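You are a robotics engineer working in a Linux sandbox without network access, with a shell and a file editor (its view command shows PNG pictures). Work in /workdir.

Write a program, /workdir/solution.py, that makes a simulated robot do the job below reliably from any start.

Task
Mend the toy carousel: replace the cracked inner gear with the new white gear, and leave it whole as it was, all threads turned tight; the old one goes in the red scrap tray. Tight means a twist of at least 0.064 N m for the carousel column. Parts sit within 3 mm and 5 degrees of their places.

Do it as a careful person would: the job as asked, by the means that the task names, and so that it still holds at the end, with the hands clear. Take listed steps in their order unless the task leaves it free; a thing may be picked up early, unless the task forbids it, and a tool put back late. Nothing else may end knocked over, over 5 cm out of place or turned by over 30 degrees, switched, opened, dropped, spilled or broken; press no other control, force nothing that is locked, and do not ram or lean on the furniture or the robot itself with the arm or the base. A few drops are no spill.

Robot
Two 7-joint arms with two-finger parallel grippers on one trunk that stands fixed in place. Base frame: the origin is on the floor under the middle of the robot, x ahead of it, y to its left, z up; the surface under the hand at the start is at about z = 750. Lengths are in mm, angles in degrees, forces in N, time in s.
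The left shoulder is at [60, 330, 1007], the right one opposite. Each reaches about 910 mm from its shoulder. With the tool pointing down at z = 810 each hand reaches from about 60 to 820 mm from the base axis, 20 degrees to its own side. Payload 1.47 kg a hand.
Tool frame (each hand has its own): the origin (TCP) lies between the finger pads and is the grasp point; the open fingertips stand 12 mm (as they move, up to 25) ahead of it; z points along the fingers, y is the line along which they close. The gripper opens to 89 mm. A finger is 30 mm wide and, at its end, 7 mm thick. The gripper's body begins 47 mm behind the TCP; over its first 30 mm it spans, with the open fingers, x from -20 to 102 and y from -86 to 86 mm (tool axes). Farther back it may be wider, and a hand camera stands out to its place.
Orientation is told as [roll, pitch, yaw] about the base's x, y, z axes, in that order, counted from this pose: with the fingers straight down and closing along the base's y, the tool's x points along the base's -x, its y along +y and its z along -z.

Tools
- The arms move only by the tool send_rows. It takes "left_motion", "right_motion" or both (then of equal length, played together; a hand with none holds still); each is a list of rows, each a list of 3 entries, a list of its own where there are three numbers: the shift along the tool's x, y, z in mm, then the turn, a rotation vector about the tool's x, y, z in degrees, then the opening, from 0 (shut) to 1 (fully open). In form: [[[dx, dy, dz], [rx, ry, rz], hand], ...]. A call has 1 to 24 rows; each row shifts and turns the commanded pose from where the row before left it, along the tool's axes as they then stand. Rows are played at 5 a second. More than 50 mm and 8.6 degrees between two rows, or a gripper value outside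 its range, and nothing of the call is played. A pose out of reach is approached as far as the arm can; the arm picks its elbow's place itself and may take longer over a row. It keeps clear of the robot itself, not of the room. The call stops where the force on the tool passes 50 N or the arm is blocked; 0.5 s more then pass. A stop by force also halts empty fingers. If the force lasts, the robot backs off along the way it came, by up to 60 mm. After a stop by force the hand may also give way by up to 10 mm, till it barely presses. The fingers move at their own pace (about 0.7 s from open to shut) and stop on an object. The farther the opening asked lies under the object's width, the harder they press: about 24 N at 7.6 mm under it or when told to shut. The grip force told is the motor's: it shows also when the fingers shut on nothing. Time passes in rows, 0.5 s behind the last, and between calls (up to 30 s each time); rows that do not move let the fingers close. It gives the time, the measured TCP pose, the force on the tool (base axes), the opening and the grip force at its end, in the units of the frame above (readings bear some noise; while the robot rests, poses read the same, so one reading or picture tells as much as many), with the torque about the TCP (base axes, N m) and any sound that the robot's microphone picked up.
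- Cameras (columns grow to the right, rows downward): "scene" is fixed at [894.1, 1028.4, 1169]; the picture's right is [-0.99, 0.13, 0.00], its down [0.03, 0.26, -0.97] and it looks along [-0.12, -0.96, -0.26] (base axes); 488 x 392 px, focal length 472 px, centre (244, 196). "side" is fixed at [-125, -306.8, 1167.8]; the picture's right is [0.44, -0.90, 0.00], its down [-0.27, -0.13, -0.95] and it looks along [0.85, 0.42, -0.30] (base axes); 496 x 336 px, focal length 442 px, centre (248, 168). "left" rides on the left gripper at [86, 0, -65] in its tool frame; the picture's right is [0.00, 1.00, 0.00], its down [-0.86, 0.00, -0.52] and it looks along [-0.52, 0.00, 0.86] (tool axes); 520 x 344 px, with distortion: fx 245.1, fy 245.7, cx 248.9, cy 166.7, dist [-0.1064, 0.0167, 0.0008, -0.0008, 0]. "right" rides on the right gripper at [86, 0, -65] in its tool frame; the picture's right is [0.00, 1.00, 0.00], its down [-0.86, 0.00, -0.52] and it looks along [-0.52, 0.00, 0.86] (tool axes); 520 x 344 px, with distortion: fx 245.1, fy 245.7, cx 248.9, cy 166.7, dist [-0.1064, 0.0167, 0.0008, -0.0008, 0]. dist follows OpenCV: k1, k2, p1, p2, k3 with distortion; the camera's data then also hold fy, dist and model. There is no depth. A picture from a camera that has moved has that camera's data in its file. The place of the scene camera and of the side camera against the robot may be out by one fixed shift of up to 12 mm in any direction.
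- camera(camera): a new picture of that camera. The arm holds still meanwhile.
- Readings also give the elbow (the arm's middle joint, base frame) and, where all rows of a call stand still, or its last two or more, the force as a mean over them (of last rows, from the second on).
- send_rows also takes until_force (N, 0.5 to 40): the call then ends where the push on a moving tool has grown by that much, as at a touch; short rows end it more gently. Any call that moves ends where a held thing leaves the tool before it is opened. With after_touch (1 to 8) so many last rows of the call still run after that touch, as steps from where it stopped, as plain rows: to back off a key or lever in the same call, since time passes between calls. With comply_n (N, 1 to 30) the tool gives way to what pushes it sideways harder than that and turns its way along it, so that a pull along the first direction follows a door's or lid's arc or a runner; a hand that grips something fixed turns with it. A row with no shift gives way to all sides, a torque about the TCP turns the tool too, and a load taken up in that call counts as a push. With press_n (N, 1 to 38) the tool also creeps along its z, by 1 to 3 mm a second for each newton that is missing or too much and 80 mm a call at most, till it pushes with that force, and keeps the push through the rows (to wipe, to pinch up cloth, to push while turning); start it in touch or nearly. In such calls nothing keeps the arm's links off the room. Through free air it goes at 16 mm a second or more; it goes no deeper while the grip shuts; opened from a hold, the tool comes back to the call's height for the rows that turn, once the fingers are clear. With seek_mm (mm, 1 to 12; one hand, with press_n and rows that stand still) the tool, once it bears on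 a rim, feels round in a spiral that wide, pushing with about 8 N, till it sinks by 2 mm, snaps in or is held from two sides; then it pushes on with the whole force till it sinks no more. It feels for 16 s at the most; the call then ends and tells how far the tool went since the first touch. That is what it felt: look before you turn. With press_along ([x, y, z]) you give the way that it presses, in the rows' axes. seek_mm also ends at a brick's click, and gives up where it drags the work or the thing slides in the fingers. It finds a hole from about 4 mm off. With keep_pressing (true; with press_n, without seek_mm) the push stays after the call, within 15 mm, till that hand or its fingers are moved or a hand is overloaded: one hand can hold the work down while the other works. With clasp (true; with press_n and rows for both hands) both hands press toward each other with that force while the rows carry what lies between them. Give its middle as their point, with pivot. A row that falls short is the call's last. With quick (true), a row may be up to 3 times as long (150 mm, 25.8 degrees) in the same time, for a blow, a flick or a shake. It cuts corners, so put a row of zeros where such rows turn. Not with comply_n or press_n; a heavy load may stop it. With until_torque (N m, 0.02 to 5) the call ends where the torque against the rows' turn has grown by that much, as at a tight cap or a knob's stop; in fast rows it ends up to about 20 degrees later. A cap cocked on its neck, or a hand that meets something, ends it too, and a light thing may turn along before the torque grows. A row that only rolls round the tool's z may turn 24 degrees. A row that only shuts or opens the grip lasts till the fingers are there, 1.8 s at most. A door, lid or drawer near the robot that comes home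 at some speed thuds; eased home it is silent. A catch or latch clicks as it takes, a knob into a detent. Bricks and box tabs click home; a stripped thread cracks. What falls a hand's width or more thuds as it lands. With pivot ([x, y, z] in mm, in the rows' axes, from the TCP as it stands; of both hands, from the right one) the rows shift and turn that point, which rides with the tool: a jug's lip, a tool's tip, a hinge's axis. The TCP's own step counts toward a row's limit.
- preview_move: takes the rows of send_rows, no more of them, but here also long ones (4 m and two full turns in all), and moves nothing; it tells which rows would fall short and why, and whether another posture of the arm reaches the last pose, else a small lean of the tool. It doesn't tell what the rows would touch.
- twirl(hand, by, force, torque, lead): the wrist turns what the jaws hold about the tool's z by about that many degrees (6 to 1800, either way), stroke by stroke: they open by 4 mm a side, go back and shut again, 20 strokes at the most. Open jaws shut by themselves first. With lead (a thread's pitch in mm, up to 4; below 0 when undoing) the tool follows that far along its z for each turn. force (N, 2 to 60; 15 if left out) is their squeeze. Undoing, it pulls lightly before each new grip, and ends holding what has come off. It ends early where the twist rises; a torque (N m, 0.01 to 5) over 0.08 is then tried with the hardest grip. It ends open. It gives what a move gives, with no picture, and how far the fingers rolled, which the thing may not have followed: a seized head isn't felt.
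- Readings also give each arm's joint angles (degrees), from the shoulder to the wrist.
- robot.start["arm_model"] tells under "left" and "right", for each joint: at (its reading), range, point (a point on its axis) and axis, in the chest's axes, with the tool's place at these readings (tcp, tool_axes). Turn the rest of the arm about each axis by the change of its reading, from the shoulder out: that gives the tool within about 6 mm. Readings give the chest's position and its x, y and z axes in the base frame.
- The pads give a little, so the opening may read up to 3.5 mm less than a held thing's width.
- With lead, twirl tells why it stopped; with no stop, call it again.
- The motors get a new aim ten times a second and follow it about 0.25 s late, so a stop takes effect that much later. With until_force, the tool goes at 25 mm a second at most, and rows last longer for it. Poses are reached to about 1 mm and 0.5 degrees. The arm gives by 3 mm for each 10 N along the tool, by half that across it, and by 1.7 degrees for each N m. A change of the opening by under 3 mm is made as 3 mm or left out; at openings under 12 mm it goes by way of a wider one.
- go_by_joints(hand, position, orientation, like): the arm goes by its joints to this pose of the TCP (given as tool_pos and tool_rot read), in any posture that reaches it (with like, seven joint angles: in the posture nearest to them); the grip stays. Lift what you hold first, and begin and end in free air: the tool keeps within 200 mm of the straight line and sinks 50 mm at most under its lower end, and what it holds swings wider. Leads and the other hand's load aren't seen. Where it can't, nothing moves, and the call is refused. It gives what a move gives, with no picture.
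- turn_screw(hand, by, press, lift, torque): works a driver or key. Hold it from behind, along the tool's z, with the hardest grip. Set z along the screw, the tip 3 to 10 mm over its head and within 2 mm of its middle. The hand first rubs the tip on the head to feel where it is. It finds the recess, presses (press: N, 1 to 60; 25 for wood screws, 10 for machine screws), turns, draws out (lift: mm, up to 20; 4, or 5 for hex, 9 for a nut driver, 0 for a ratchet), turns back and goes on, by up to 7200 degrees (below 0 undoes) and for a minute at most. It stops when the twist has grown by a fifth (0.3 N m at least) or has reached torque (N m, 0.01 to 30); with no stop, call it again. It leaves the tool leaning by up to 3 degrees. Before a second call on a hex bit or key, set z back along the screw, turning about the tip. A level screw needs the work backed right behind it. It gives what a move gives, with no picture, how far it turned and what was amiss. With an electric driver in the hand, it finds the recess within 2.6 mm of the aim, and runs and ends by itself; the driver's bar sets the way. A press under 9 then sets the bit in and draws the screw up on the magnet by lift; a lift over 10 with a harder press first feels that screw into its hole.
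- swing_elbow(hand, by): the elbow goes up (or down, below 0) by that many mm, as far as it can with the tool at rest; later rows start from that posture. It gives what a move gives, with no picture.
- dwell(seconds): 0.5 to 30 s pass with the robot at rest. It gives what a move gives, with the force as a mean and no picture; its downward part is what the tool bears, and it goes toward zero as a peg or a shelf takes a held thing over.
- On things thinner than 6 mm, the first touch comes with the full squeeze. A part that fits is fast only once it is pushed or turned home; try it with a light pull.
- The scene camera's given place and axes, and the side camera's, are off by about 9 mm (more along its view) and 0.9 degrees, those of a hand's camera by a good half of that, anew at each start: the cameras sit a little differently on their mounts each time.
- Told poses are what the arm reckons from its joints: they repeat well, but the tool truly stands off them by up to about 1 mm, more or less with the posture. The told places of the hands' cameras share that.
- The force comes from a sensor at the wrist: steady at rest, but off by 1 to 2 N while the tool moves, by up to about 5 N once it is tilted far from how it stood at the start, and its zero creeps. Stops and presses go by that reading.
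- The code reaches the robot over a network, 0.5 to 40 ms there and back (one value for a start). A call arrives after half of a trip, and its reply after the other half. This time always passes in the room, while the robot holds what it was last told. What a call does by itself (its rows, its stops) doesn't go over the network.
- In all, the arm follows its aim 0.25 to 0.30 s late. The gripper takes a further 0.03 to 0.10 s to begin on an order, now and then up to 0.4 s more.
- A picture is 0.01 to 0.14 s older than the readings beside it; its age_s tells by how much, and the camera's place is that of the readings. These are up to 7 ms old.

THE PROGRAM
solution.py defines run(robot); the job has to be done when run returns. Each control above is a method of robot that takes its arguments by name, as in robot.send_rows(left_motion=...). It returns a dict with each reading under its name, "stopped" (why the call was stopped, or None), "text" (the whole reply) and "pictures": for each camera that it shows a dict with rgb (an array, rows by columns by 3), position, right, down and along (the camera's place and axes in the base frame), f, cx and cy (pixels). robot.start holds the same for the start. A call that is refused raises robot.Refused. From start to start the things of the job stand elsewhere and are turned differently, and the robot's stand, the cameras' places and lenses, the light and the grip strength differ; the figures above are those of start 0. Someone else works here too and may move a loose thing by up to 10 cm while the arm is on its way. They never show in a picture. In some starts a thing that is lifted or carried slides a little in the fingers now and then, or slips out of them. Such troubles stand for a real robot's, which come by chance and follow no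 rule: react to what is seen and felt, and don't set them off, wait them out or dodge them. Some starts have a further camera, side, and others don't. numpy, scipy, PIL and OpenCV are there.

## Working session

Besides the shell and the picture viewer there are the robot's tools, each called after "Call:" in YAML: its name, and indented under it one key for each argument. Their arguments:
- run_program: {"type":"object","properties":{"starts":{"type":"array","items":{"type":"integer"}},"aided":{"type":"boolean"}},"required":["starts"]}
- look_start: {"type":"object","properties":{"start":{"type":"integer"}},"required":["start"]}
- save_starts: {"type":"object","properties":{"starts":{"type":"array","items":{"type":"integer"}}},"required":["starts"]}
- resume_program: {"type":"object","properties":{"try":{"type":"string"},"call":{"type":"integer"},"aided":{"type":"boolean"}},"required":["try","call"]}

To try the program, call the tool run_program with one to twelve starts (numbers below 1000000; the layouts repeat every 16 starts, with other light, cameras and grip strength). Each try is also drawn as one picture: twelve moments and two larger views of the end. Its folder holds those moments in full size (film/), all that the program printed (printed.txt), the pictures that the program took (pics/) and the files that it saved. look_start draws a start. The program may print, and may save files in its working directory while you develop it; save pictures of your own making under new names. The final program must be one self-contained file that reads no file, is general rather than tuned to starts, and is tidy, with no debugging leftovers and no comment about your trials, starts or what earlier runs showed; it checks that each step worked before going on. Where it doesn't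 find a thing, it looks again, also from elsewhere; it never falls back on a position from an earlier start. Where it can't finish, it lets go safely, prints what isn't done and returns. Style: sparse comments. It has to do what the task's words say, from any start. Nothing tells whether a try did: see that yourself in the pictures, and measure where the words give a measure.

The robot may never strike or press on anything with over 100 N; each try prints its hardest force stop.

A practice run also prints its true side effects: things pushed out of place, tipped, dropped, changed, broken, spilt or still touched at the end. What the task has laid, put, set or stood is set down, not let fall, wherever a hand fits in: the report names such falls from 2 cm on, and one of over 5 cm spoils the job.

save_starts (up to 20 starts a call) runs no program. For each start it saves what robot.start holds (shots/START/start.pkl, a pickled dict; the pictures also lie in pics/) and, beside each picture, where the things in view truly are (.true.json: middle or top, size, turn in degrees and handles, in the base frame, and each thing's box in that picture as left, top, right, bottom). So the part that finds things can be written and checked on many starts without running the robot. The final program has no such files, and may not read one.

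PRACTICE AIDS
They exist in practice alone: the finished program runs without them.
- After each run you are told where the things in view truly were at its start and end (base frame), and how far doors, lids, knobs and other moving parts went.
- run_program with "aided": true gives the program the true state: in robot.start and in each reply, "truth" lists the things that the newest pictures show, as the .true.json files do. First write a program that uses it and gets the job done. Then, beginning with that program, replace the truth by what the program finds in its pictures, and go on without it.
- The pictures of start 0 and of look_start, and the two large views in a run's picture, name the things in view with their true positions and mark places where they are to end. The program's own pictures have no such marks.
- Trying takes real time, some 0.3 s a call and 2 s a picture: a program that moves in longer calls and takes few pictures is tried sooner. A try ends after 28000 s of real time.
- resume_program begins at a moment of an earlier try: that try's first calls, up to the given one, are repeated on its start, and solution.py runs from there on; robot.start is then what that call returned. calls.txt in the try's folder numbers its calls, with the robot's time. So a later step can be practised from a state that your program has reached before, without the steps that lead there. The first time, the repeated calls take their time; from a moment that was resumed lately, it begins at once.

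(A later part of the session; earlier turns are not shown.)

View /workdir/runs/034_start49/film.png

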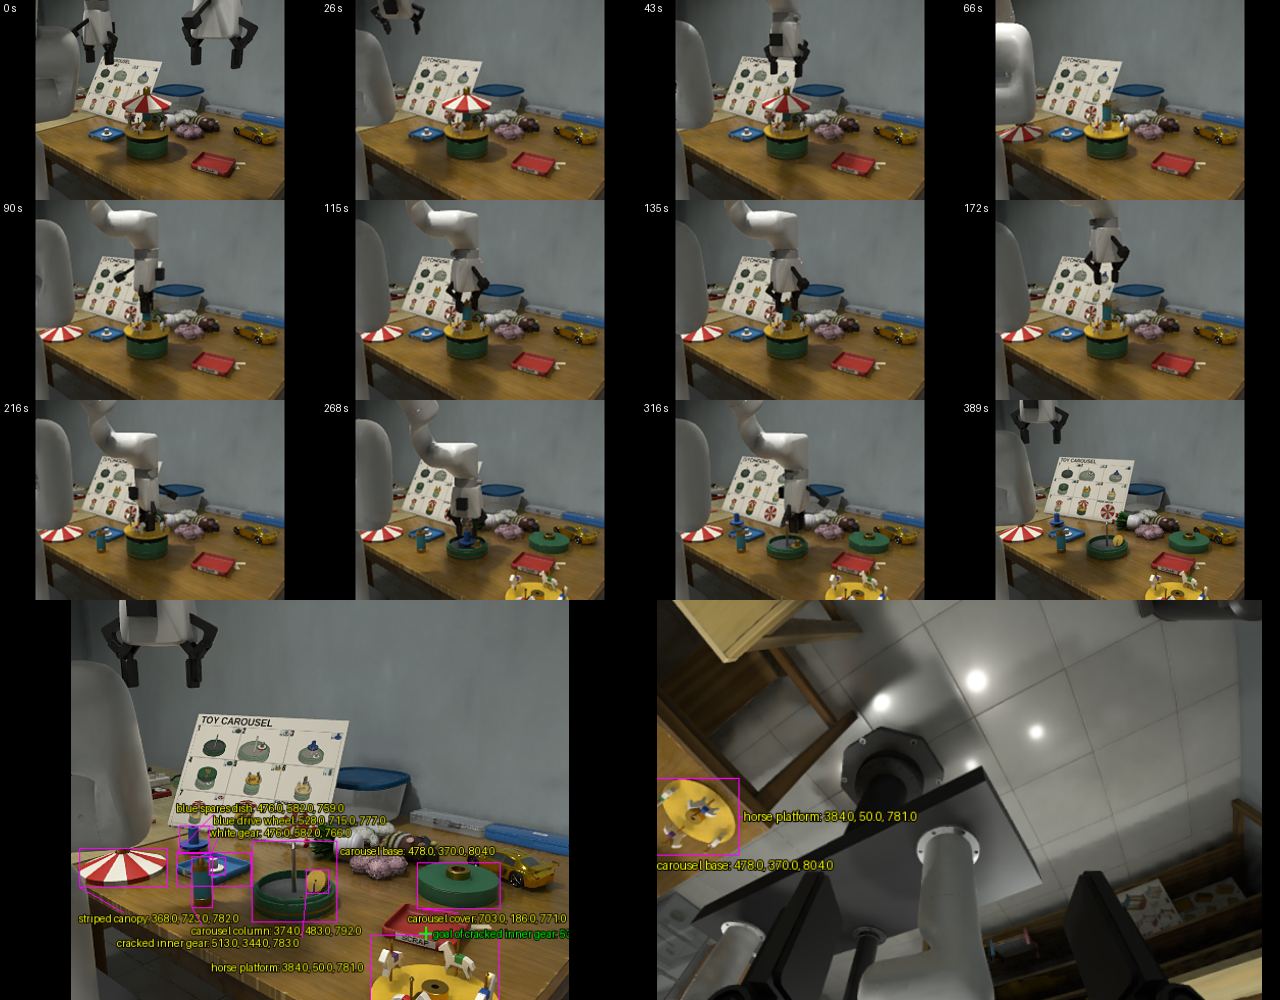

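```bash
cd /workdir; wc -l src/*.py; ls runs | tail -30; cat src/f_job.py
```

```text
   85 src/a_head.py
  155 src/b_parts.py
  245 src/c_view.py
  113 src/d_scene.py
  154 src/e_arm.py
  866 src/f_job.py
 1618 total
028_start27
028_start29
028_start31
028_start37
028_start42
028_start63
028_start70
029_start63
029_start70
030_start16
030_start18
030_start19
030_start23
030_start25
030_start27
030_start29
030_start31
030_start37
030_start42
031_start18
032_start18
033_start18
034_start16
034_start19
034_start23
034_start25
034_start29
034_start31
034_start49
034_start60
# ---------------------------------------------------------------- the job

TRAY, DISH = (Part(name, tuple(Ring(paint, 27, 0, 18, x=x, y=y) for x in (-30, 0, 30) for y in (-30, 0, 30)))
              for name, paint in (("scrap tray", "red"), ("spares dish", "blue")))
TRAY_FLOOR = 4.0
OUTER_PARTS = (CANOPY, COLUMN, PLATFORM, COVER, WHEEL)
GEARS = (OLD_GEAR, NEW_GEAR)
UPRIGHT_REACH = 708.0
THREAD_START = 101.3
THREAD_TURN = 1440.0
SLIDE = 24.0  # how far a load may slide down in the fingers and still be held
MISFIT = 4.5  # a part that stands this much too high is not on its seat
TIGHT = 0.064
TURNS = (0, -20, 20, -45, 45, -90, 90)
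# the room that the hand needs around a small part
ELBOW_ROOM = {COLUMN: 32, WHEEL: 34, NEW_GEAR: 32, BASE: 80}


@dataclass
class Load:
    """A held part: its foot and axes in the tool's axes, and the tilt at which it is upright."""
    part: Part
    foot: np.ndarray
    axes: np.ndarray
    tilt: float
    drop: float = 0.0


class Job:
    def __init__(self, robot):
        readings = dict(robot.start)
        self.arms = [Arm(robot, name, readings) for name in ("left", "right")]
        self.start_views = [View(picture) for picture in robot.start["pictures"].values()]
        self.arm = self.main = self.arms[0]
        self.table = TABLE
        self.pose = {}
        self.built = [BASE, OLD_GEAR, WHEEL, COVER, PLATFORM, COLUMN, CANOPY]
        self.load = None
        self.idle_force = 0.0
        self.map = None
        self.blocked = []
        self.lost = None
        self.undone = 0.0
        self.gear_tilt = 0
        self.plan = {}
        self.old_yaw = {}
        self.pin = np.array([PIN_RADIUS, 0, 0])
        self.steps = ([("take off", self.remove, part) for part in OUTER_PARTS] + [("scrap", self.scrap, OLD_GEAR)]
                      + [("fit", self.fit, part) for part in (NEW_GEAR,) + OUTER_PARTS[::-1]])

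    # ------------------------------------------------------------ moving about

    def stow(self, arm):
        place = at(arm.shoulder[:2] + 300 * heading(30 * arm.side), 1120)
        arm.move(arm.nearest(at(arm.aim, max(arm.aim[2], 1040)), arm.yaw, arm.tilt))
        arm.asked = FULL_OPEN
        arm.move(place, arm.outward(place), 0)

    def use(self, arm):
        if arm is not self.arm:
            self.stow(self.arm)
            self.arm = arm

    def obstacles(self, but=()):
        """Middle, radius and top of all that is known to stand on the table."""
        held = self.load.part if self.load else None
        things = [(placed(np.array([ring.x, ring.y, 0]), pose)[:2], ring.outer, pose[2] + ring.high)
                  for part, pose in self.pose.items() if part not in (*but, held) for ring in part.shape]
        if PLATFORM in self.pose and PLATFORM not in (*but, held):
            things.append((self.pose[PLATFORM][:2], HORSE_RADIUS + 8, self.pose[PLATFORM][2] + HORSE_HEIGHT))
        things += [(xy, 0, self.table + 100) for xy in (self.map.clutter[::5] if self.map else ())]
        return (np.array(column) for column in zip(*things))

    def clearance(self, tcp, yaw, tilt, part):
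        hull = hand_hull(part.width + 20) @ tool_axes(0, tilt, yaw).T + tcp
        xy, radius, top = self.obstacles(but=(part, TRAY, DISH))
        return np.maximum(norm(hull[:, None, :2] - xy) - radius, hull[:, 2:] - top).min()

    def cruise_height(self, start, end):
        """The lowest height for the TCP at which hand and load pass over everything on the way."""
        way = np.linspace(start[:2], end[:2], 30)
        xy, radius, top = self.obstacles()
        gap = norm(xy[:, None] - way).min(1) - radius
        hang, wide = (self.load.part.grip + SLIDE, self.load.part.radius + 12) if self.load else (34, 0)
        return max(top[gap < wide].max(initial=self.table + 10) + hang, top[gap < 70].max(initial=0) + 34,
                   top[gap < 130].max(initial=0) - 20)

    def go(self, tcp, yaw=None, tilt=None, step=40):
        stopped = self.arm.move(tcp, yaw, tilt, step)
        self.check_load()
        if stopped or norm(self.arm.tcp - tcp) > 12:
            raise Mishap(f"the hand did not get where it was sent ({stopped or 'out of reach'})")

    def travel(self, tcp, yaw, tilt):
        """Up, across and down to this pose, or as near to it as the arm reaches."""
        arm = self.arm
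        tcp = arm.nearest(tcp, yaw, tilt)
        height = max(self.cruise_height(arm.aim, tcp), tcp[2])
        # the wrist cannot tilt inward while it is high up
        first_tilt, last_tilt = max(arm.tilt, 0), max(tilt, 0)
        if height > arm.aim[2] + 1:
            self.go(arm.nearest(at(arm.aim, height), arm.yaw, first_tilt), tilt=first_tilt)
        if abs(yaw - arm.yaw) > 70 and abs(arm.tilt) < 1 and not self.load:
            arm.roll(np.clip(yaw - arm.outward(tcp), -Arm.TWIST, Arm.TWIST) + arm.outward(arm.aim) - arm.yaw + 0.01)
        self.go(arm.nearest(at(tcp, height), yaw, last_tilt), yaw, last_tilt, 30 if self.load else 45)
        if height > tcp[2] + 1 or tilt < 0:
            self.go(tcp, tilt=tilt, step=25)

    def lower(self, z, step=3):
        """Down until something is touched; tells whether it was."""
        stopped = self.arm.move(at(self.arm.aim, z), step=step, until_force=3)
        self.check_load()
        return bool(stopped)

    def settle(self, point, goal, tilt):
        """Bring this point of the tool over the goal, by the measured pose."""
        arm = self.arm
        for _ in range(3):
            if norm((arm.tcp + arm.axes @ point)[:2] - goal[:2]) < 0.35:
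                break
            yaw = arm.yaw
            arm.sync()
            self.go(at(goal[:2] - (tool_axes(0, tilt, yaw) @ point)[:2], arm.tcp[2]), yaw, tilt)

    # ------------------------------------------------------------ getting to know the place

    def overlook(self, xy, z=1150):
        """Look straight down on a place from high up."""
        arm = self.arm
        place = at(arm.shoulder[:2] - heading(arm.outward(xy)) * np.clip(arm.radius(xy) - 40, 380, 640), z)
        if self.pose:
            self.travel(place, arm.outward(place), 31)
        else:
            self.go(place, arm.outward(place), 31)
        return self.look()

    def look(self):
        view = self.arm.look()
        self.check_load()
        if self.load:
            self.measure_slide(view)
            view.hide_part(self.load.part, self.load_pose())
        return view

    def sweep(self, xy):
        arm = self.arm
        radius = np.clip(arm.radius(xy), 460, 640)
        for turn in np.degrees(250 / radius) * np.array([0, -1, 1]):
            yield self.overlook(arm.shoulder[:2] - radius * heading(arm.outward(xy) + turn))

    def find_carousel(self):
        guess, strength = find_canopy(self.start_views)
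        for arm in self.arms:
            self.stow(arm)
        places = [guess] * int(strength > 0.2) + [np.array([550.0, y]) for y in (150, 500, -200, -500)]
        for place in places:
            self.use(min(self.arms, key=lambda arm: arm.radius(place)))
            view = self.overlook(place)
            pose, score = spot(view, CANOPY.shape, upright(find_canopy([view])[0], TABLE + CANOPY.seat), 24, LOOSE)
            if score > 0.5:
                self.pose[CANOPY] = upright(pose, TABLE + CANOPY.seat, pose[3])
                self.main = min(self.arms, key=lambda arm: arm.radius(pose))
                return
        raise Stuck("the carousel was not found")

    def calibrate(self, arm):
        """Look at the canopy from all sides to learn how this hand's camera sits; gives the views."""
        self.use(arm)
        for _ in range(3):
            xy, views, poses = self.pose[CANOPY][:2], [], []
            for view in self.calibration_views(xy):
                pose, score = spot(view, CANOPY.shape, self.pose[CANOPY], 120 if not views else 24, LOOSE)
                views.append(view)
                poses.append(pose if score > 0.5 else None)
                if score > 0.5:
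                    self.pose[CANOPY] = upright(pose, self.pose[CANOPY][2], pose[3])
            good = [(view, pose) for view, pose in zip(views, poses) if pose is not None]
            if len(good) < 5 or poses[-1] is None:
                pose, score = spot(self.overlook(xy), CANOPY.shape, self.pose[CANOPY], 200)
                if score > 0.5:
                    self.pose[CANOPY] = pose
                continue
            mount, pose, error = calibrate(*zip(*good))
            if error < 0.6:
                arm.mount, arm.gains = mount, white_balance([view for view, _ in good], pose)
                for view in views:
                    view.aim(arm.mount).tint(arm.gains)
                return views, pose
        raise Stuck("the hand camera could not be calibrated")

    def calibration_views(self, xy):
        arm = self.arm
        yield from self.sweep(xy)
        for twist, tilt, z in ((-100, 0, 1020), (0, 30, 1030), (100, 0, 1020), (0, 0, 1012)):
            xy = self.pose[CANOPY][:2]
            yaw = arm.outward(xy) + twist
            self.travel(at(xy, z), yaw, tilt)
            yield self.look()

    def survey(self):
        self.find_carousel()
        views, pose = self.calibrate(self.main)
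        self.table = pose[2] - CANOPY.seat
        for part in self.built:
            self.pose[part] = upright(pose, self.table + part.seat, pose[3])
        for view in views:
            view.hide(np.vstack([circle(r, self.table + z, np.arange(0, 360, 10.0))
                                 for r, z in ((73, 0), (83, 75), (83, 172), (14, 225))]) + at(pose, 0))
        table_map = TableMap(views, pose[:2])
        for tray, paint in ((TRAY, "red"), (DISH, "blue")):
            self.find_tray(tray, paint, views)
        self.pose[NEW_GEAR] = upright(self.pose[DISH], self.table + TRAY_FLOOR)
        table_map.measure([(self.pose[part][:2], 90) for part in (BASE, TRAY, DISH)])
        self.map = table_map
        helper = min(self.arms, key=lambda arm: arm.radius(self.pose[DISH]))
        self.fetcher = self.main
        if helper is not self.main and self.main.radius(self.pose[DISH]) > 800:
            self.calibrate(helper)
            self.fetcher = helper
            self.use(self.main)
            self.pose[CANOPY] = upright(pose, self.table + CANOPY.seat, pose[3])
        self.choose_spot(CANOPY)

    def find_tray(self, tray, paint, views):
        centre = self.pose[BASE][:2]
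        for place in (None, *(centre + 300 * heading(self.arm.outward(centre) + turn) for turn in (90, 180, 270, 0))):
            if place is not None:
                views = [self.overlook(place)]
            found = TableMap(views, centre).trays(paint)
            if found:
                self.pose[tray] = upright(found[0][0], self.table, found[0][1])
                return
        raise Stuck(f"the {tray.name} was not found")

    # ------------------------------------------------------------ finding parts

    def guide(self):
        """The topmost part that is centred on the spindle."""
        return [part for part in self.built if part not in GEARS][-1]

    def shape_of(self, part):
        if part in self.built and part in (COLUMN, WHEEL):
            under = PLATFORM if part is COLUMN else BASE
            return part.shape + lifted(under, under.seat - part.seat)
        return part.shape

    def see(self, view, part, radius):
        """Find the part in this view near its last known place, and note where it is."""
        if part in GEARS and part in self.built:
            if not self.see(view, BASE, radius):
                return False
            pose, score = spot(view, part.shape, self.pose[part], 2)
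            if score > 0.3 and norm(pose[:2] - self.pose[part][:2]) < 2.5:
                self.pose[part] = pose
            return True
        pose, score = spot(view, self.shape_of(part), self.pose[part], radius)
        if score < 0.3:
            return False
        if part is BASE and not self.load:
            pose = self.with_base_yaw(view, pose)
        if part is PLATFORM or part is COLUMN and part in self.built:
            yaw, plain = horse_yaw(view, upright(pose, pose[2] - (part.seat - PLATFORM.seat)))
            turned = wrap(yaw - self.pose[PLATFORM][3], 90)
            if plain > 0.05 and (part in self.built or abs(turned) > 14):
                self.pose[PLATFORM][3] += turned
                pose[3] = self.pose[part][3]
        self.note(part, pose)
        return True

    def with_base_yaw(self, view, pose):
        """The base's yaw is the bearing of the gear's pin; the motor's pinion beside it shows it."""
        shape = (MOTOR,) + (lifted(OLD_GEAR, OLD_GEAR.seat, PIN_RADIUS) if OLD_GEAR in self.built else ())
        scores = []
        for yaw in np.arange(0, 360, 2.5):
            turned = upright(pose, pose[2], yaw)
            scores.append(likeness(view, outline_in(view, shape, turned), turned, np.zeros((1, 2)), 2.0)[0])
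        if max(scores) < 0.3:
            return pose
        return refine(view, BASE.shape + shape, upright(pose, pose[2], 2.5 * np.argmax(scores)))[0]

    def note(self, part, pose):
        self.pose[part] = pose
        if part in self.built:
            for other in self.built:
                self.pose[other][:2] = pose[:2]
                if other in GEARS:
                    self.pose[other][:2] = placed(self.pin, upright(pose, 0, self.pose[BASE][3]))[:2]

    def guesses(self, part, xy):
        """The poses that the part may have with its middle over this place."""
        if part in self.built:
            return [upright(xy, *self.pose[part][2:4])]
        in_tray = any(norm(xy[:2] - self.pose[tray][:2]) < 45 for tray in (TRAY, DISH))
        level = self.table + TRAY_FLOOR * in_tray
        return [upright(xy, level, self.pose[part][3])] + part.fallen(xy, level)

    def inspect(self, part):
        """Measure a part from close above its supposed place; tells whether it is there."""
        for _ in range(4):
            known = part.middle(self.pose[part])
            tcp, yaw = at(known, self.pose[part][2] + max(part.grip, 80) + 50), self.arm.outward(known)
            self.travel(tcp, yaw, self.arm.least_tilt(tcp, yaw))
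            view = self.look()
            if part.topple and part not in self.built:
                fits = [spot(view, part.shape, guess, 24) for guess in self.guesses(part, known)]
                self.pose[part] = max(fits, key=lambda fit: fit[1])[0]
            if not self.see(view, part, 24):
< truncated lines 346-559 >
...         for k in np.argsort(-value)[:250]:
                value[k] += 100 - 5 * self.best_yaw(at(cells[k], self.table))[1]
        best = value.argmax()
        if margin[best] < -4:
            raise Stuck(f"there is no room to set the {part.name} down")
        return cells[best]

    def best_yaw(self, foot):
        """The yaw at which the loaded hand has most room at this place, and how far short of ideal it is."""
        options = []
        for turn in TURNS:
            yaw = self.arm.outward(foot) + turn
            tcp = foot - tool_axes(0, self.load.tilt, yaw) @ self.load.foot
            options.append((yaw, abs(turn) / 10 + max(0, 18 - self.clearance(tcp, yaw, self.load.tilt, self.load.part))
                            + 10 * max(0, -self.arm.spare(tcp + (0, 0, 30), yaw, self.load.tilt))))
            if options[-1][1] <= abs(turn) / 10:
                break
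        return min(options, key=lambda option: option[1])

    def set_down(self):
        """Stand the load on a free place of the table."""
        part = self.load.part
        for leeway in (8, 8, SLIDE):
            foot = at(self.choose_spot(part), self.table)
            self.carry(foot + (0, 0, SLIDE + 4), self.best_yaw(foot)[0])
            self.look()
            if self.touch_down(self.table) and abs(self.load_pose()[2] - self.table) < leeway:
                self.release()
                self.pose[part][2] = self.table
                self.withdraw()
                if not self.see(self.look(), part, 24):
                    raise Mishap(f"the {part.name} does not stand where it was set down")
                return
            self.blocked.append((foot[:2], 0.6 * part.radius))
            self.withdraw()
        raise Stuck(f"the {part.name} could not be set down")

    def touch_down(self, level):
        """Lower the load until it rests; tells whether it does."""
        for _ in range(4):
            start = self.arm.tcp[2]
            touched = self.lower(start - (self.load_pose()[2] - level) - 7 - max(self.load.drop, 0))
            if not touched or self.load_pose()[2] < level + 2 or self.arm.tcp[2] > start - 1:
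                break
        return touched

    # ------------------------------------------------------------ taking apart

    def lift_off(self, part):
        self.grasp(part)
        if part in self.built:
            self.old_yaw.setdefault(part, self.pose[part][3])
            if part is COLUMN:
                self.unscrew()
            self.go(self.arm.aim + (0, 0, self.table + part.entry + 12 - self.load_pose()[2]), step=12)
            if self.pull() > 5:
                raise Mishap(f"the carousel comes up with the {part.name}")
            self.built.remove(part)
            if part is OLD_GEAR:
                self.gear_tilt = self.load.tilt
            if part is OLD_GEAR and self.see(self.look(), BASE, 8):
                self.pin = (self.pose[part][:3] - self.pose[BASE][:3]) @ pose_axes(self.pose[BASE])
        else:
            self.go(self.arm.aim + (0, 0, 25), step=12)

    def remove(self, part):
        if part not in self.built:
            self.hover(part)
        if part in self.built or tipped(self.pose[part]):
            self.lift_off(part)
            self.set_down()

    def scrap(self, part):
        if part in self.built:
            self.visit(BASE)
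        self.lift_off(part)
        arm = self.arm
        self.visit_tray()
        foot = at(self.pose[TRAY], self.table + TRAY_FLOOR)
        yaw = arm.outward(foot)
        tilt = arm.least_tilt(foot + (0, 0, part.grip + 50), yaw)
        self.travel(foot + (0, 0, 30) - tool_axes(0, tilt, yaw) @ self.load.foot, yaw, tilt)
        rim = part.radius * np.sin(np.radians(lean(self.load_pose())))
        if not self.touch_down(foot[2] + rim) or self.load_pose()[2] > foot[2] + rim + 9:
            raise Mishap("the cracked gear could not be set in the tray")
        self.release()
        self.pose[part][2] = foot[2]
        self.withdraw(90)
        view = self.look()
        seen = self.see_tray(view) and self.see(view, part, 24)
        if not seen or norm(self.pose[part][:2] - self.pose[TRAY][:2]) > 45:
            raise Mishap("the cracked gear is not in the tray")

    def visit_tray(self):
        """Measure the scrap tray from its near side, where the load does not hide it."""
        for _ in range(4):
            known = self.pose[TRAY][:2].copy()
            yaw = self.arm.outward(known)
            self.travel(at(known + 65 * heading(yaw), self.table + 125), yaw, 10)
            if not self.see_tray(self.look()):
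                self.find_tray(TRAY, "red", list(self.sweep(known)))
            elif norm(self.pose[TRAY][:2] - known) < 25:
                return
        raise Stuck("the scrap tray was not found")

    def see_tray(self, view):
        found = TableMap([view], self.pose[TRAY][:2], 220).trays("red")
        if found:
            self.pose[TRAY] = upright(found[0][0], self.table, found[0][1])
        return bool(found)

    # ------------------------------------------------------------ the thread

    def regrip(self, turn, home):
        """Let go of the column, turn the hand to this twist and grip it again; undo any creep of the base."""
        arm = self.arm
        self.release()
        arm.roll(arm.outward(arm.aim) + turn - arm.yaw + 0.01)
        if not self.see(self.look(), COLUMN, 8):
            raise Mishap("the column is no longer between the fingers")
        self.close_on(COLUMN, arm.yaw, 0)
        if norm(self.pose[COLUMN][:2] - home) > 5:
            self.go(at(home, arm.aim[2]), step=2)

    def column_holds(self):
        """Whether the column holds back when it is raised a little; if not, it stays raised."""
        arm, height = self.arm, self.arm.tcp[2]
        for _ in range(8):
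            arm.send([((0, 0, -1.5), (0, 0, 0))])
            holds = self.pull() > 3.2
            if holds or arm.tcp[2] > height + 3:
                break
        arm.sync()
        if holds:
            self.go(at(arm.aim, height - 1))
        return holds

    def unscrew(self):
        arm, home = self.arm, self.pose[COLUMN][:2].copy()
        for _ in range(16):
            self.regrip(-Arm.TWIST, home)
            if self.undone > THREAD_TURN + 300 and not self.column_holds():
                return
            arm.roll(2 * Arm.TWIST)
            self.undone += 2 * Arm.TWIST
            self.check_load()
        raise Stuck("the column does not come off its thread")

    def tighten(self):
        """Screw the column down from the start of its thread, with the hand at its full twist."""
        arm, home, idle_twists = self.arm, self.pose[BASE][:2].copy(), []
        self.undone = THREAD_TURN
        for stroke in range(16):
            if stroke:
                self.regrip(Arm.TWIST, home)
            idle_twists.append(arm.twist())
            end = arm.outward(arm.aim) - Arm.TWIST
            while arm.yaw > end + 8:
                start = arm.yaw
                stopped = arm.roll(end - start, 22 if self.undone > 250 else 6, until_torque=0.05, press_n=3)
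                tight = stopped and self.snug(end - 20, np.clip(np.median(idle_twists), -0.02, 0.04))
                self.undone -= start - arm.yaw
                self.check_load()
                if tight:
                    self.undone = 0.0
                    return
                if not stopped or arm.yaw > start - 1:
                    break
            if not stroke and not self.column_holds():
                self.built.remove(COLUMN)
                raise Mishap("the column has not caught its thread")
        raise Stuck("the column does not come tight")

    def snug(self, end, idle_twist):
        """Turn on by single degrees while the thread resists; tells whether it came tight."""
        arm, twists = self.arm, []
        while arm.yaw > end:
            arm.roll(-1.0)
            twists.append(arm.twist() - idle_twist)
            if len(twists) > 3 and np.mean(twists[-4:]) > 1.6 * TIGHT or twists[-1] > 2.5 * TIGHT:
                return True
            if len(twists) > 30 and np.median(twists[-12:]) > 1.3 * TIGHT:
                return True
            if len(twists) > 2 and max(twists[-3:]) < 0.7 * TIGHT:
                break
        return False

    # ------------------------------------------------------------ putting together

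    def fetch(self, part):
        """Take a loose part with the fingers straight down, first bringing it nearer if need be."""
        for _ in range(3):
            self.use(self.fetcher if part is NEW_GEAR and self.main.radius(self.pose[part]) > 800 else self.main)
            self.lift_off(part)
            fitting_tilt = self.gear_tilt if part is NEW_GEAR else 0
            if self.arm is self.main and (part is CANOPY or self.load.tilt == fitting_tilt):
                return
            if self.main.radius(self.pose[part]) < UPRIGHT_REACH:
                self.blocked.append((self.pose[part][:2], 0))
            self.set_down()
        raise Mishap(f"the {part.name} could not be brought within reach")

    def seat_of(self, part):
        return placed(self.pin, self.pose[BASE])[:2] if part in GEARS else self.pose[self.guide()][:2]

    def fitting_yaw(self, part):
        """The hand's yaw for building the load in: turned as it was before, or clear of the spindle."""
        outward = self.arm.outward(self.pose[BASE])
        if part in GEARS:
            return outward + wrap(self.pose[BASE][3] - outward, 180)
        if part is COLUMN:
            return outward + Arm.TWIST
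        turn = wrap(self.arm.yaw + self.old_yaw[part] - self.load_pose()[3] - outward)
        if self.load.tilt or abs(turn) > Arm.TWIST:
            turn = wrap(turn, {CANOPY: 60, PLATFORM: 90}.get(part, 360))
        return outward + np.clip(turn, -Arm.TWIST, Arm.TWIST)

    def line_up(self, part):
        """Bring the load right over its seat, after a look to see that the carousel has not moved."""
        guide = BASE if part in GEARS else self.guide()
        wide = part.radius > 50
        for aside in (40, 20, 60) if wide else (0,) if part in GEARS else (0, 0, 0):
            known, yaw = self.pose[guide].copy(), self.fitting_yaw(part)
            self.carry(at(self.seat_of(part) + aside * heading(yaw), self.table + part.entry + SLIDE), yaw)
            view = self.look()
            if (still_there(view, self.shape_of(guide), known) if wide
                    else self.see(view, guide, 24) and norm(self.pose[guide][:2] - known[:2]) < 4):
                break
        else:
            self.set_down()
            self.visit(guide)
            raise Mishap("the carousel was not where it had been")
        foot = at(self.seat_of(part), self.table + part.entry + 8)
        self.go(foot - tool_axes(0, self.load.tilt, yaw) @ self.load.foot)
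        self.settle(self.load.foot, foot, self.load.tilt)

    def slide_on(self, part):
        """Lower the load to its seat, feeling for the hole and for the mesh where it catches."""
        arm = self.arm
        level = self.table + (THREAD_START if part is COLUMN else part.seat)
        rolls = [-14, 7] if part in (NEW_GEAR, WHEEL) else []
        self.idle_force = arm.read("force")[2]
        for attempt in range(6):
            if not self.touch_down(level):
                break
            if 2.5 < self.load_pose()[2] - level < 16:
                self.look()
            high = self.load_pose()[2] - level
            doubt = max(self.load.drop, 0) if part is COLUMN and not attempt else 0
            if high + doubt < 2.5:
                return
            if high < min(16, part.entry - part.seat - 7) and part not in (COLUMN, CANOPY):
                if not rolls:
                    return
                arm.roll(rolls.pop(), 2, press_n=3)
            else:
                threaded_on = part is not COLUMN and high < part.entry - part.seat - 7
                arm.rest(2, press_n=6, seek_mm=2 if threaded_on else 4, press_along=list(map(float, -arm.axes[2])))
            arm.sync()
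            self.check_load()
        raise Mishap(f"the {part.name} did not go onto its seat")

    def fit(self, part):
        self.fetch(part)
        self.line_up(part)
        self.slide_on(part)
        self.built.append(part)
        if part is COLUMN:
            self.tighten()
        self.release()
        self.pose[part][2] = self.table + part.seat
        self.withdraw()
        view = self.look()
        high, score = height_over(view, part.shape, self.pose[part], 12)
        if high > MISFIT and score > 0.3 or not self.see(view, part, 8):
            self.lost = part
            raise Mishap(f"the {part.name} does not sit in its place")

    # ------------------------------------------------------------ the whole job

    def insist(self, step, part):
        problem = None
        for _ in range(6):
            try:
                if problem:
                    print(f"{problem}; trying again")
                    self.back_off()
                if self.lost:
                    self.recover(self.lost)
                    self.lost = None
                return step(part)
            except Mishap as mishap:
                problem = mishap
        raise Stuck(problem)

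    def back_off(self):
        """Get the hand empty and clear."""
        self.arm.sync()
        if self.load and self.load.part in self.built:
            self.touch_down(self.table + self.load.part.seat)
            self.release()
        if self.load:
            self.withdraw()
            self.set_down()
        else:
            self.arm.grip(max(self.arm.asked, self.arm.opening + 18))
            self.withdraw()

    def mend(self):
        self.survey()
        while self.steps:
            _, step, part = self.steps[0]
            self.insist(step, part)
            self.steps.pop(0)
        self.stow(self.arm)

    def give_up(self, failures):
        with suppress(*failures):
            self.back_off()
        with suppress(*failures):
            if self.load:
                self.lower(self.table)
                self.release()
                self.withdraw()
            self.stow(self.arm)


def grip_point(part, pose, yaw, tilt):
    """The TCP that has the pads on the part's axis, their lowest corner as low as with no tilt."""
    pads = placed(np.array([0, 0, part.grip - 12]), pose) + (0, 0, heading(abs(tilt)) @ (12, 15) - 12)
    return pads - 12 * tool_axes(0, tilt, yaw)[:, 2]


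def righted(pose, yaw, tilt):
    """The tilt at which a part that is gripped like this stands upright."""
    return round(tilt + lean(pose) * np.sign(pose[4:] @ heading(yaw - 90)))


def run(robot):
    job, failures = Job(robot), (Stuck, Mishap, robot.Refused)
    try:
        job.mend()
    except failures as problem:
        job.give_up(failures)
        print(f"Stopped: {problem}.")
        print("Not done:", "; ".join(f"{verb} the {part.name}" for verb, _, part in job.steps) or "draw the hand back")
```

```bash
cd /workdir; sed -n 335,565p src/f_job.py
```

```text
                    taken.append((xy, 15))
                    tries += 1
        self.note(target, last)
        raise Stuck(f"the {part.name} was not found")

    def visit(self, part):
        if not self.inspect(part):
            self.search(part)

    def recover(self, part):
        """Find out where a part has got to that left the fingers: onto its seat or onto the table."""
        if part in self.built:
            self.built.remove(part)
        seat = upright(self.seat_of(part), self.table + part.seat, self.pose[part][3])
        if norm(self.pose[part][:2] - seat[:2]) < 60:
            self.travel(at(seat, self.table + part.entry + part.height + 40), self.arm.outward(seat), 0)
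            high, score = height_over(self.look(), part.shape, seat, part.entry - part.seat)
            if score > 0.4:
                self.pose[part] = seat + (0, 0, high * (high > MISFIT), 0, 0, 0)
                self.built.append(part)
                return
        self.search(part)

    def stance(self, part):
        """The TCP, yaw and tilt for gripping the part where it stands."""
        arm, pose = self.arm, self.pose[part]
        outward = arm.outward(pose)
        built_in = part in self.built
        if tipped(pose):
            turns = [np.clip(wrap(bearing(pose[4:]) + k - outward), -165, 165) for k in (90, 270)]
        elif part is PLATFORM:
            turns = [wrap(pose[3] + 45 + k - outward) for k in range(0, 360, 90)]
        elif part in GEARS and built_in:
            turns = [wrap(self.pose[BASE][3] + k - outward) for k in (0, 180)]
        else:
            turns = TURNS
        feet = [pose[:3] + (0, 0, part.entry - part.seat + 12 if built_in else 30)]
        if part is CANOPY:
            feet.append(at(self.plan[part], self.table + 30) if built_in
                        else at(self.pose[BASE], self.table + part.entry + 10))
        least = self.gear_tilt if part is NEW_GEAR else 0
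        most = 60 if not built_in else 25 if part is CANOPY else 10 if part in GEARS else 0
        options = []
        for tilt in range(-25, 50, 5) if tipped(pose) else range(least, most + 1, 5):
            for turn in turns:
                yaw = outward + turn
                tcp = grip_point(part, pose, yaw, tilt)
                spare = min(arm.spare(foot + tcp - pose[:3], arm.outward(foot) + turn, tilt) for foot in feet)
                if (abs(turn) <= Arm.TWIST or tipped(pose)) and spare > 0 and -1 < righted(pose, yaw, tilt) < 66:
                    tight = max(0, 14 - self.clearance(tcp, yaw, tilt, part)) + arm.cramped(tcp, tilt)
                    cost = 170 * (tilt != least) + abs(tilt) + abs(turn) / 10 + 12 * tight
                    options.append((cost - 6 * (abs(yaw - arm.yaw) < 15), tcp, yaw, tilt))
        if not options:
            raise Stuck(f"the {part.name} is out of reach")
        return min(options, key=lambda option: option[0])[1:]

    def hover(self, part):
        """Bring the open hand over the part, wherever it now is, and measure it."""
        for _ in range(5):
            tcp, yaw, tilt = self.stance(part)
            self.arm.asked = part.width + 20
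            self.travel(tcp + (0, 0, 50), yaw, tilt)
            if not self.see(self.look(), part, 24):
                self.search(part)
                continue
            again, yaw_again, tilt_again = self.stance(part)
            if norm(again - tcp) < 10 and abs(yaw_again - yaw) < 12 and tilt_again == tilt:
                return again, yaw_again, tilt
        raise Mishap(f"the {part.name} could not be approached")

    # ------------------------------------------------------------ gripping and setting down

    def holds(self, part):
        return abs(self.arm.opening - part.width) < 3.5 and self.arm.read("finger_force") > 4

    def pull(self):
        """How hard the load draws the hand down."""
        return self.idle_force - self.arm.read("force")[2]

    def load_pose(self):
        arm, load = self.arm, self.load
        return pose_of(arm.tcp + arm.axes @ load.foot, arm.axes @ load.axes)

    def check_load(self):
        if self.load and not self.holds(self.load.part):
            part, pose = self.load.part, self.load_pose()
            self.load, self.lost = None, part
            self.pose[part] = upright(pose, self.pose[part][2], pose[3])
            raise Mishap(f"the {part.name} slipped out of the fingers")

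    def grasp(self, part):
        arm = self.arm
        tcp, yaw, tilt = self.hover(part)
        self.go(arm.nearest(at(tcp, arm.aim[2]), yaw, tilt), yaw, tilt)
        if arm.move(tcp, step=5, until_force=4):
            if arm.tcp[2] > tcp[2] + 7:
                raise Mishap(f"the fingers met something on their way to the {part.name}")
            self.go(arm.tcp + (0, 0, 1.5))
        before = self.pose[part].copy()
        if not self.see(self.look(), part, 8) or norm(self.pose[part][:2] - before[:2]) > 6:
            raise Mishap(f"the {part.name} is no longer between the fingers")
        self.close_on(part, yaw, tilt)

    def close_on(self, part, yaw, tilt):
        arm, pose = self.arm, self.pose[part]
        self.settle(np.zeros(3), grip_point(part, pose, yaw, tilt), tilt)
        self.idle_force = arm.read("force")[2]
        arm.grip(part.width - 12)
        if not self.holds(part):
            raise Mishap(f"the fingers did not close on the {part.name}")
        foot = (pose[:3] - arm.tcp) @ arm.axes * (1, 0, 1)
        tilt = righted(pose, yaw, tilt)
        self.load = Load(part, foot, tool_axes(0, tilt, yaw - pose[3]).T, tilt)

    def measure_slide(self, view):
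        """Note how far the load has slid down in the fingers."""
        load, pose = self.load, self.load_pose()
        if lean(pose) < 3 and (load.tilt < 12 or load.part is CANOPY):
            pose[2] -= SLIDE
            high, score = height_over(view, load.part.shape, pose, SLIDE + 2)
            if score > 0.5 and abs(SLIDE - high) > 1.5:
                load.foot = load.foot - (SLIDE - high) * self.arm.axes[2]
                load.drop += SLIDE - high

    def carry(self, foot, yaw):
        self.travel(foot - tool_axes(0, self.load.tilt, yaw) @ self.load.foot, yaw, self.load.tilt)

    def release(self):
        part, pose = self.load.part, self.load_pose()
        self.load = None
        self.pose[part] = upright(pose, pose[2], pose[3])
        self.arm.grip(part.width + 18)

    def withdraw(self, by=50):
        arm = self.arm
        self.go(arm.aim + (0, 0, min(by, 25)))
        self.go(arm.nearest(arm.aim + (0, 0, by - 25), arm.yaw, arm.tilt))

    def free_cells(self, part):
        """Places within reach, their distance from clutter or the edge, from known things, and their cost."""
        cells, room, own = (a[::2, ::2].reshape((-1,) + a.shape[2:])
                            for a in (self.map.cells, self.map.room, self.map.own_top))
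        radius = self.main.radius(cells)
        usable = (room > 24) & (radius > 280) & (radius < UPRIGHT_REACH + 70)
        cells, room, own = cells[usable], room[usable], own[usable]
        taken = list(self.blocked)
        for other, pose in self.pose.items():
            if other in (TRAY, DISH):
                taken += [(placed(np.array([ring.x, ring.y, 0]), pose)[:2], ring.outer) for ring in other.shape]
            elif other is not part and (other is BASE or other not in self.built):
                taken.append((pose[:2], ELBOW_ROOM.get(other, other.radius)))
        gaps = np.min([norm(cells - xy) - size for xy, size in taken], axis=0)
        return cells, room, gaps, 0.03 * norm(cells - self.pose[BASE][:2]) + 12 * ~own

    def choose_spot(self, part):
        """A free place for this part that leaves room for those still to come."""
        waiting = [part] + [p for p in self.built if p in OUTER_PARTS and p is not part and OLD_GEAR in self.built]
        if part is not NEW_GEAR and self.main.radius(self.pose[NEW_GEAR]) > 700:
            waiting.append(NEW_GEAR)
        cells, room, gaps, cost = self.free_cells(part)
        size = {p: ELBOW_ROOM.get(p, p.radius) for p in waiting}
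        beyond = np.maximum(self.main.radius(cells) - UPRIGHT_REACH, 0)
        costs = {p: cost + beyond * (0.15 if p is CANOPY else 1000) for p in waiting}
        if NEW_GEAR in costs:
            costs[NEW_GEAR] += np.maximum(self.fetcher.radius(cells) - 760, 0)
        if self.load:
            costs[part] += 1000 * np.maximum(beyond - 4 * self.load.tilt * (part is CANOPY), 0)
            costs[part] += 1000 * self.arm.cramped(cells, self.load.tilt)

        def rate(p, spots):
            left = np.min([gaps] + [norm(cells - xy) - size[q] for q, xy in spots.items() if q is not p], axis=0)
            margin = np.minimum(left - size[p], room - max(0.8 * p.radius, 30))
            return np.minimum(margin, 40) + 4 * np.minimum(margin, 14) - costs[p], margin

        random, plans = np.random.default_rng(0), []
        for attempt in range(60):
            spots = {p: xy for p, xy in self.plan.items() if p in waiting and not attempt}
            for p in sorted(waiting, key=lambda p: -p.radius + random.normal(0, 15)):
                pull = cells @ random.normal(0, 0.15, 2) + random.normal(0, 0.15) * norm(cells - self.pose[BASE][:2])
                spots.setdefault(p, cells[(rate(p, spots)[0] + pull).argmax()])
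            for p in waiting * 3:
                spots[p] = cells[rate(p, spots)[0].argmax()]
            plans.append((sum(rate(p, spots)[0][norm(cells - spots[p]).argmin()] for p in waiting), spots))
        self.plan = max(plans, key=lambda plan: plan[0])[1]
        value, margin = rate(part, self.plan)
        if self.load and self.load.tilt and part is not CANOPY:
            for k in np.argsort(-value)[:250]:
                value[k] += 100 - 5 * self.best_yaw(at(cells[k], self.table))[1]
        best = value.argmax()
        if margin[best] < -4:
            raise Stuck(f"there is no room to set the {part.name} down")
        return cells[best]

    def best_yaw(self, foot):
        """The yaw at which the loaded hand has most room at this place, and how far short of ideal it is."""
        options = []
        for turn in TURNS:
            yaw = self.arm.outward(foot) + turn
            tcp = foot - tool_axes(0, self.load.tilt, yaw) @ self.load.foot
            options.append((yaw, abs(turn) / 10 + max(0, 18 - self.clearance(tcp, yaw, self.load.tilt, self.load.part))
                            + 10 * max(0, -self.arm.spare(tcp + (0, 0, 30), yaw, self.load.tilt))))
            if options[-1][1] <= abs(turn) / 10:
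                break
        return min(options, key=lambda option: option[1])

    def set_down(self):
        """Stand the load on a free place of the table."""
        part = self.load.part
        for leeway in (8, 8, SLIDE):
            foot = at(self.choose_spot(part), self.table)
            self.carry(foot + (0, 0, SLIDE + 4), self.best_yaw(foot)[0])
            self.look()
            if self.touch_down(self.table) and abs(self.load_pose()[2] - self.table) < leeway:
                self.release()
                self.pose[part][2] = self.table
                self.withdraw()
                if not self.see(self.look(), part, 24):
                    raise Mishap(f"the {part.name} does not stand where it was set down")
                return
            self.blocked.append((foot[:2], 0.6 * part.radius))
            self.withdraw()
        raise Stuck(f"the {part.name} could not be set down")

    def touch_down(self, level):
        """Lower the load until it rests; tells whether it does."""
        for _ in range(4):
            start = self.arm.tcp[2]
            touched = self.lower(start - (self.load_pose()[2] - level) - 7 - max(self.load.drop, 0))
            if not touched or self.load_pose()[2] < level + 2 or self.arm.tcp[2] > start - 1:
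                break
        return touched
```

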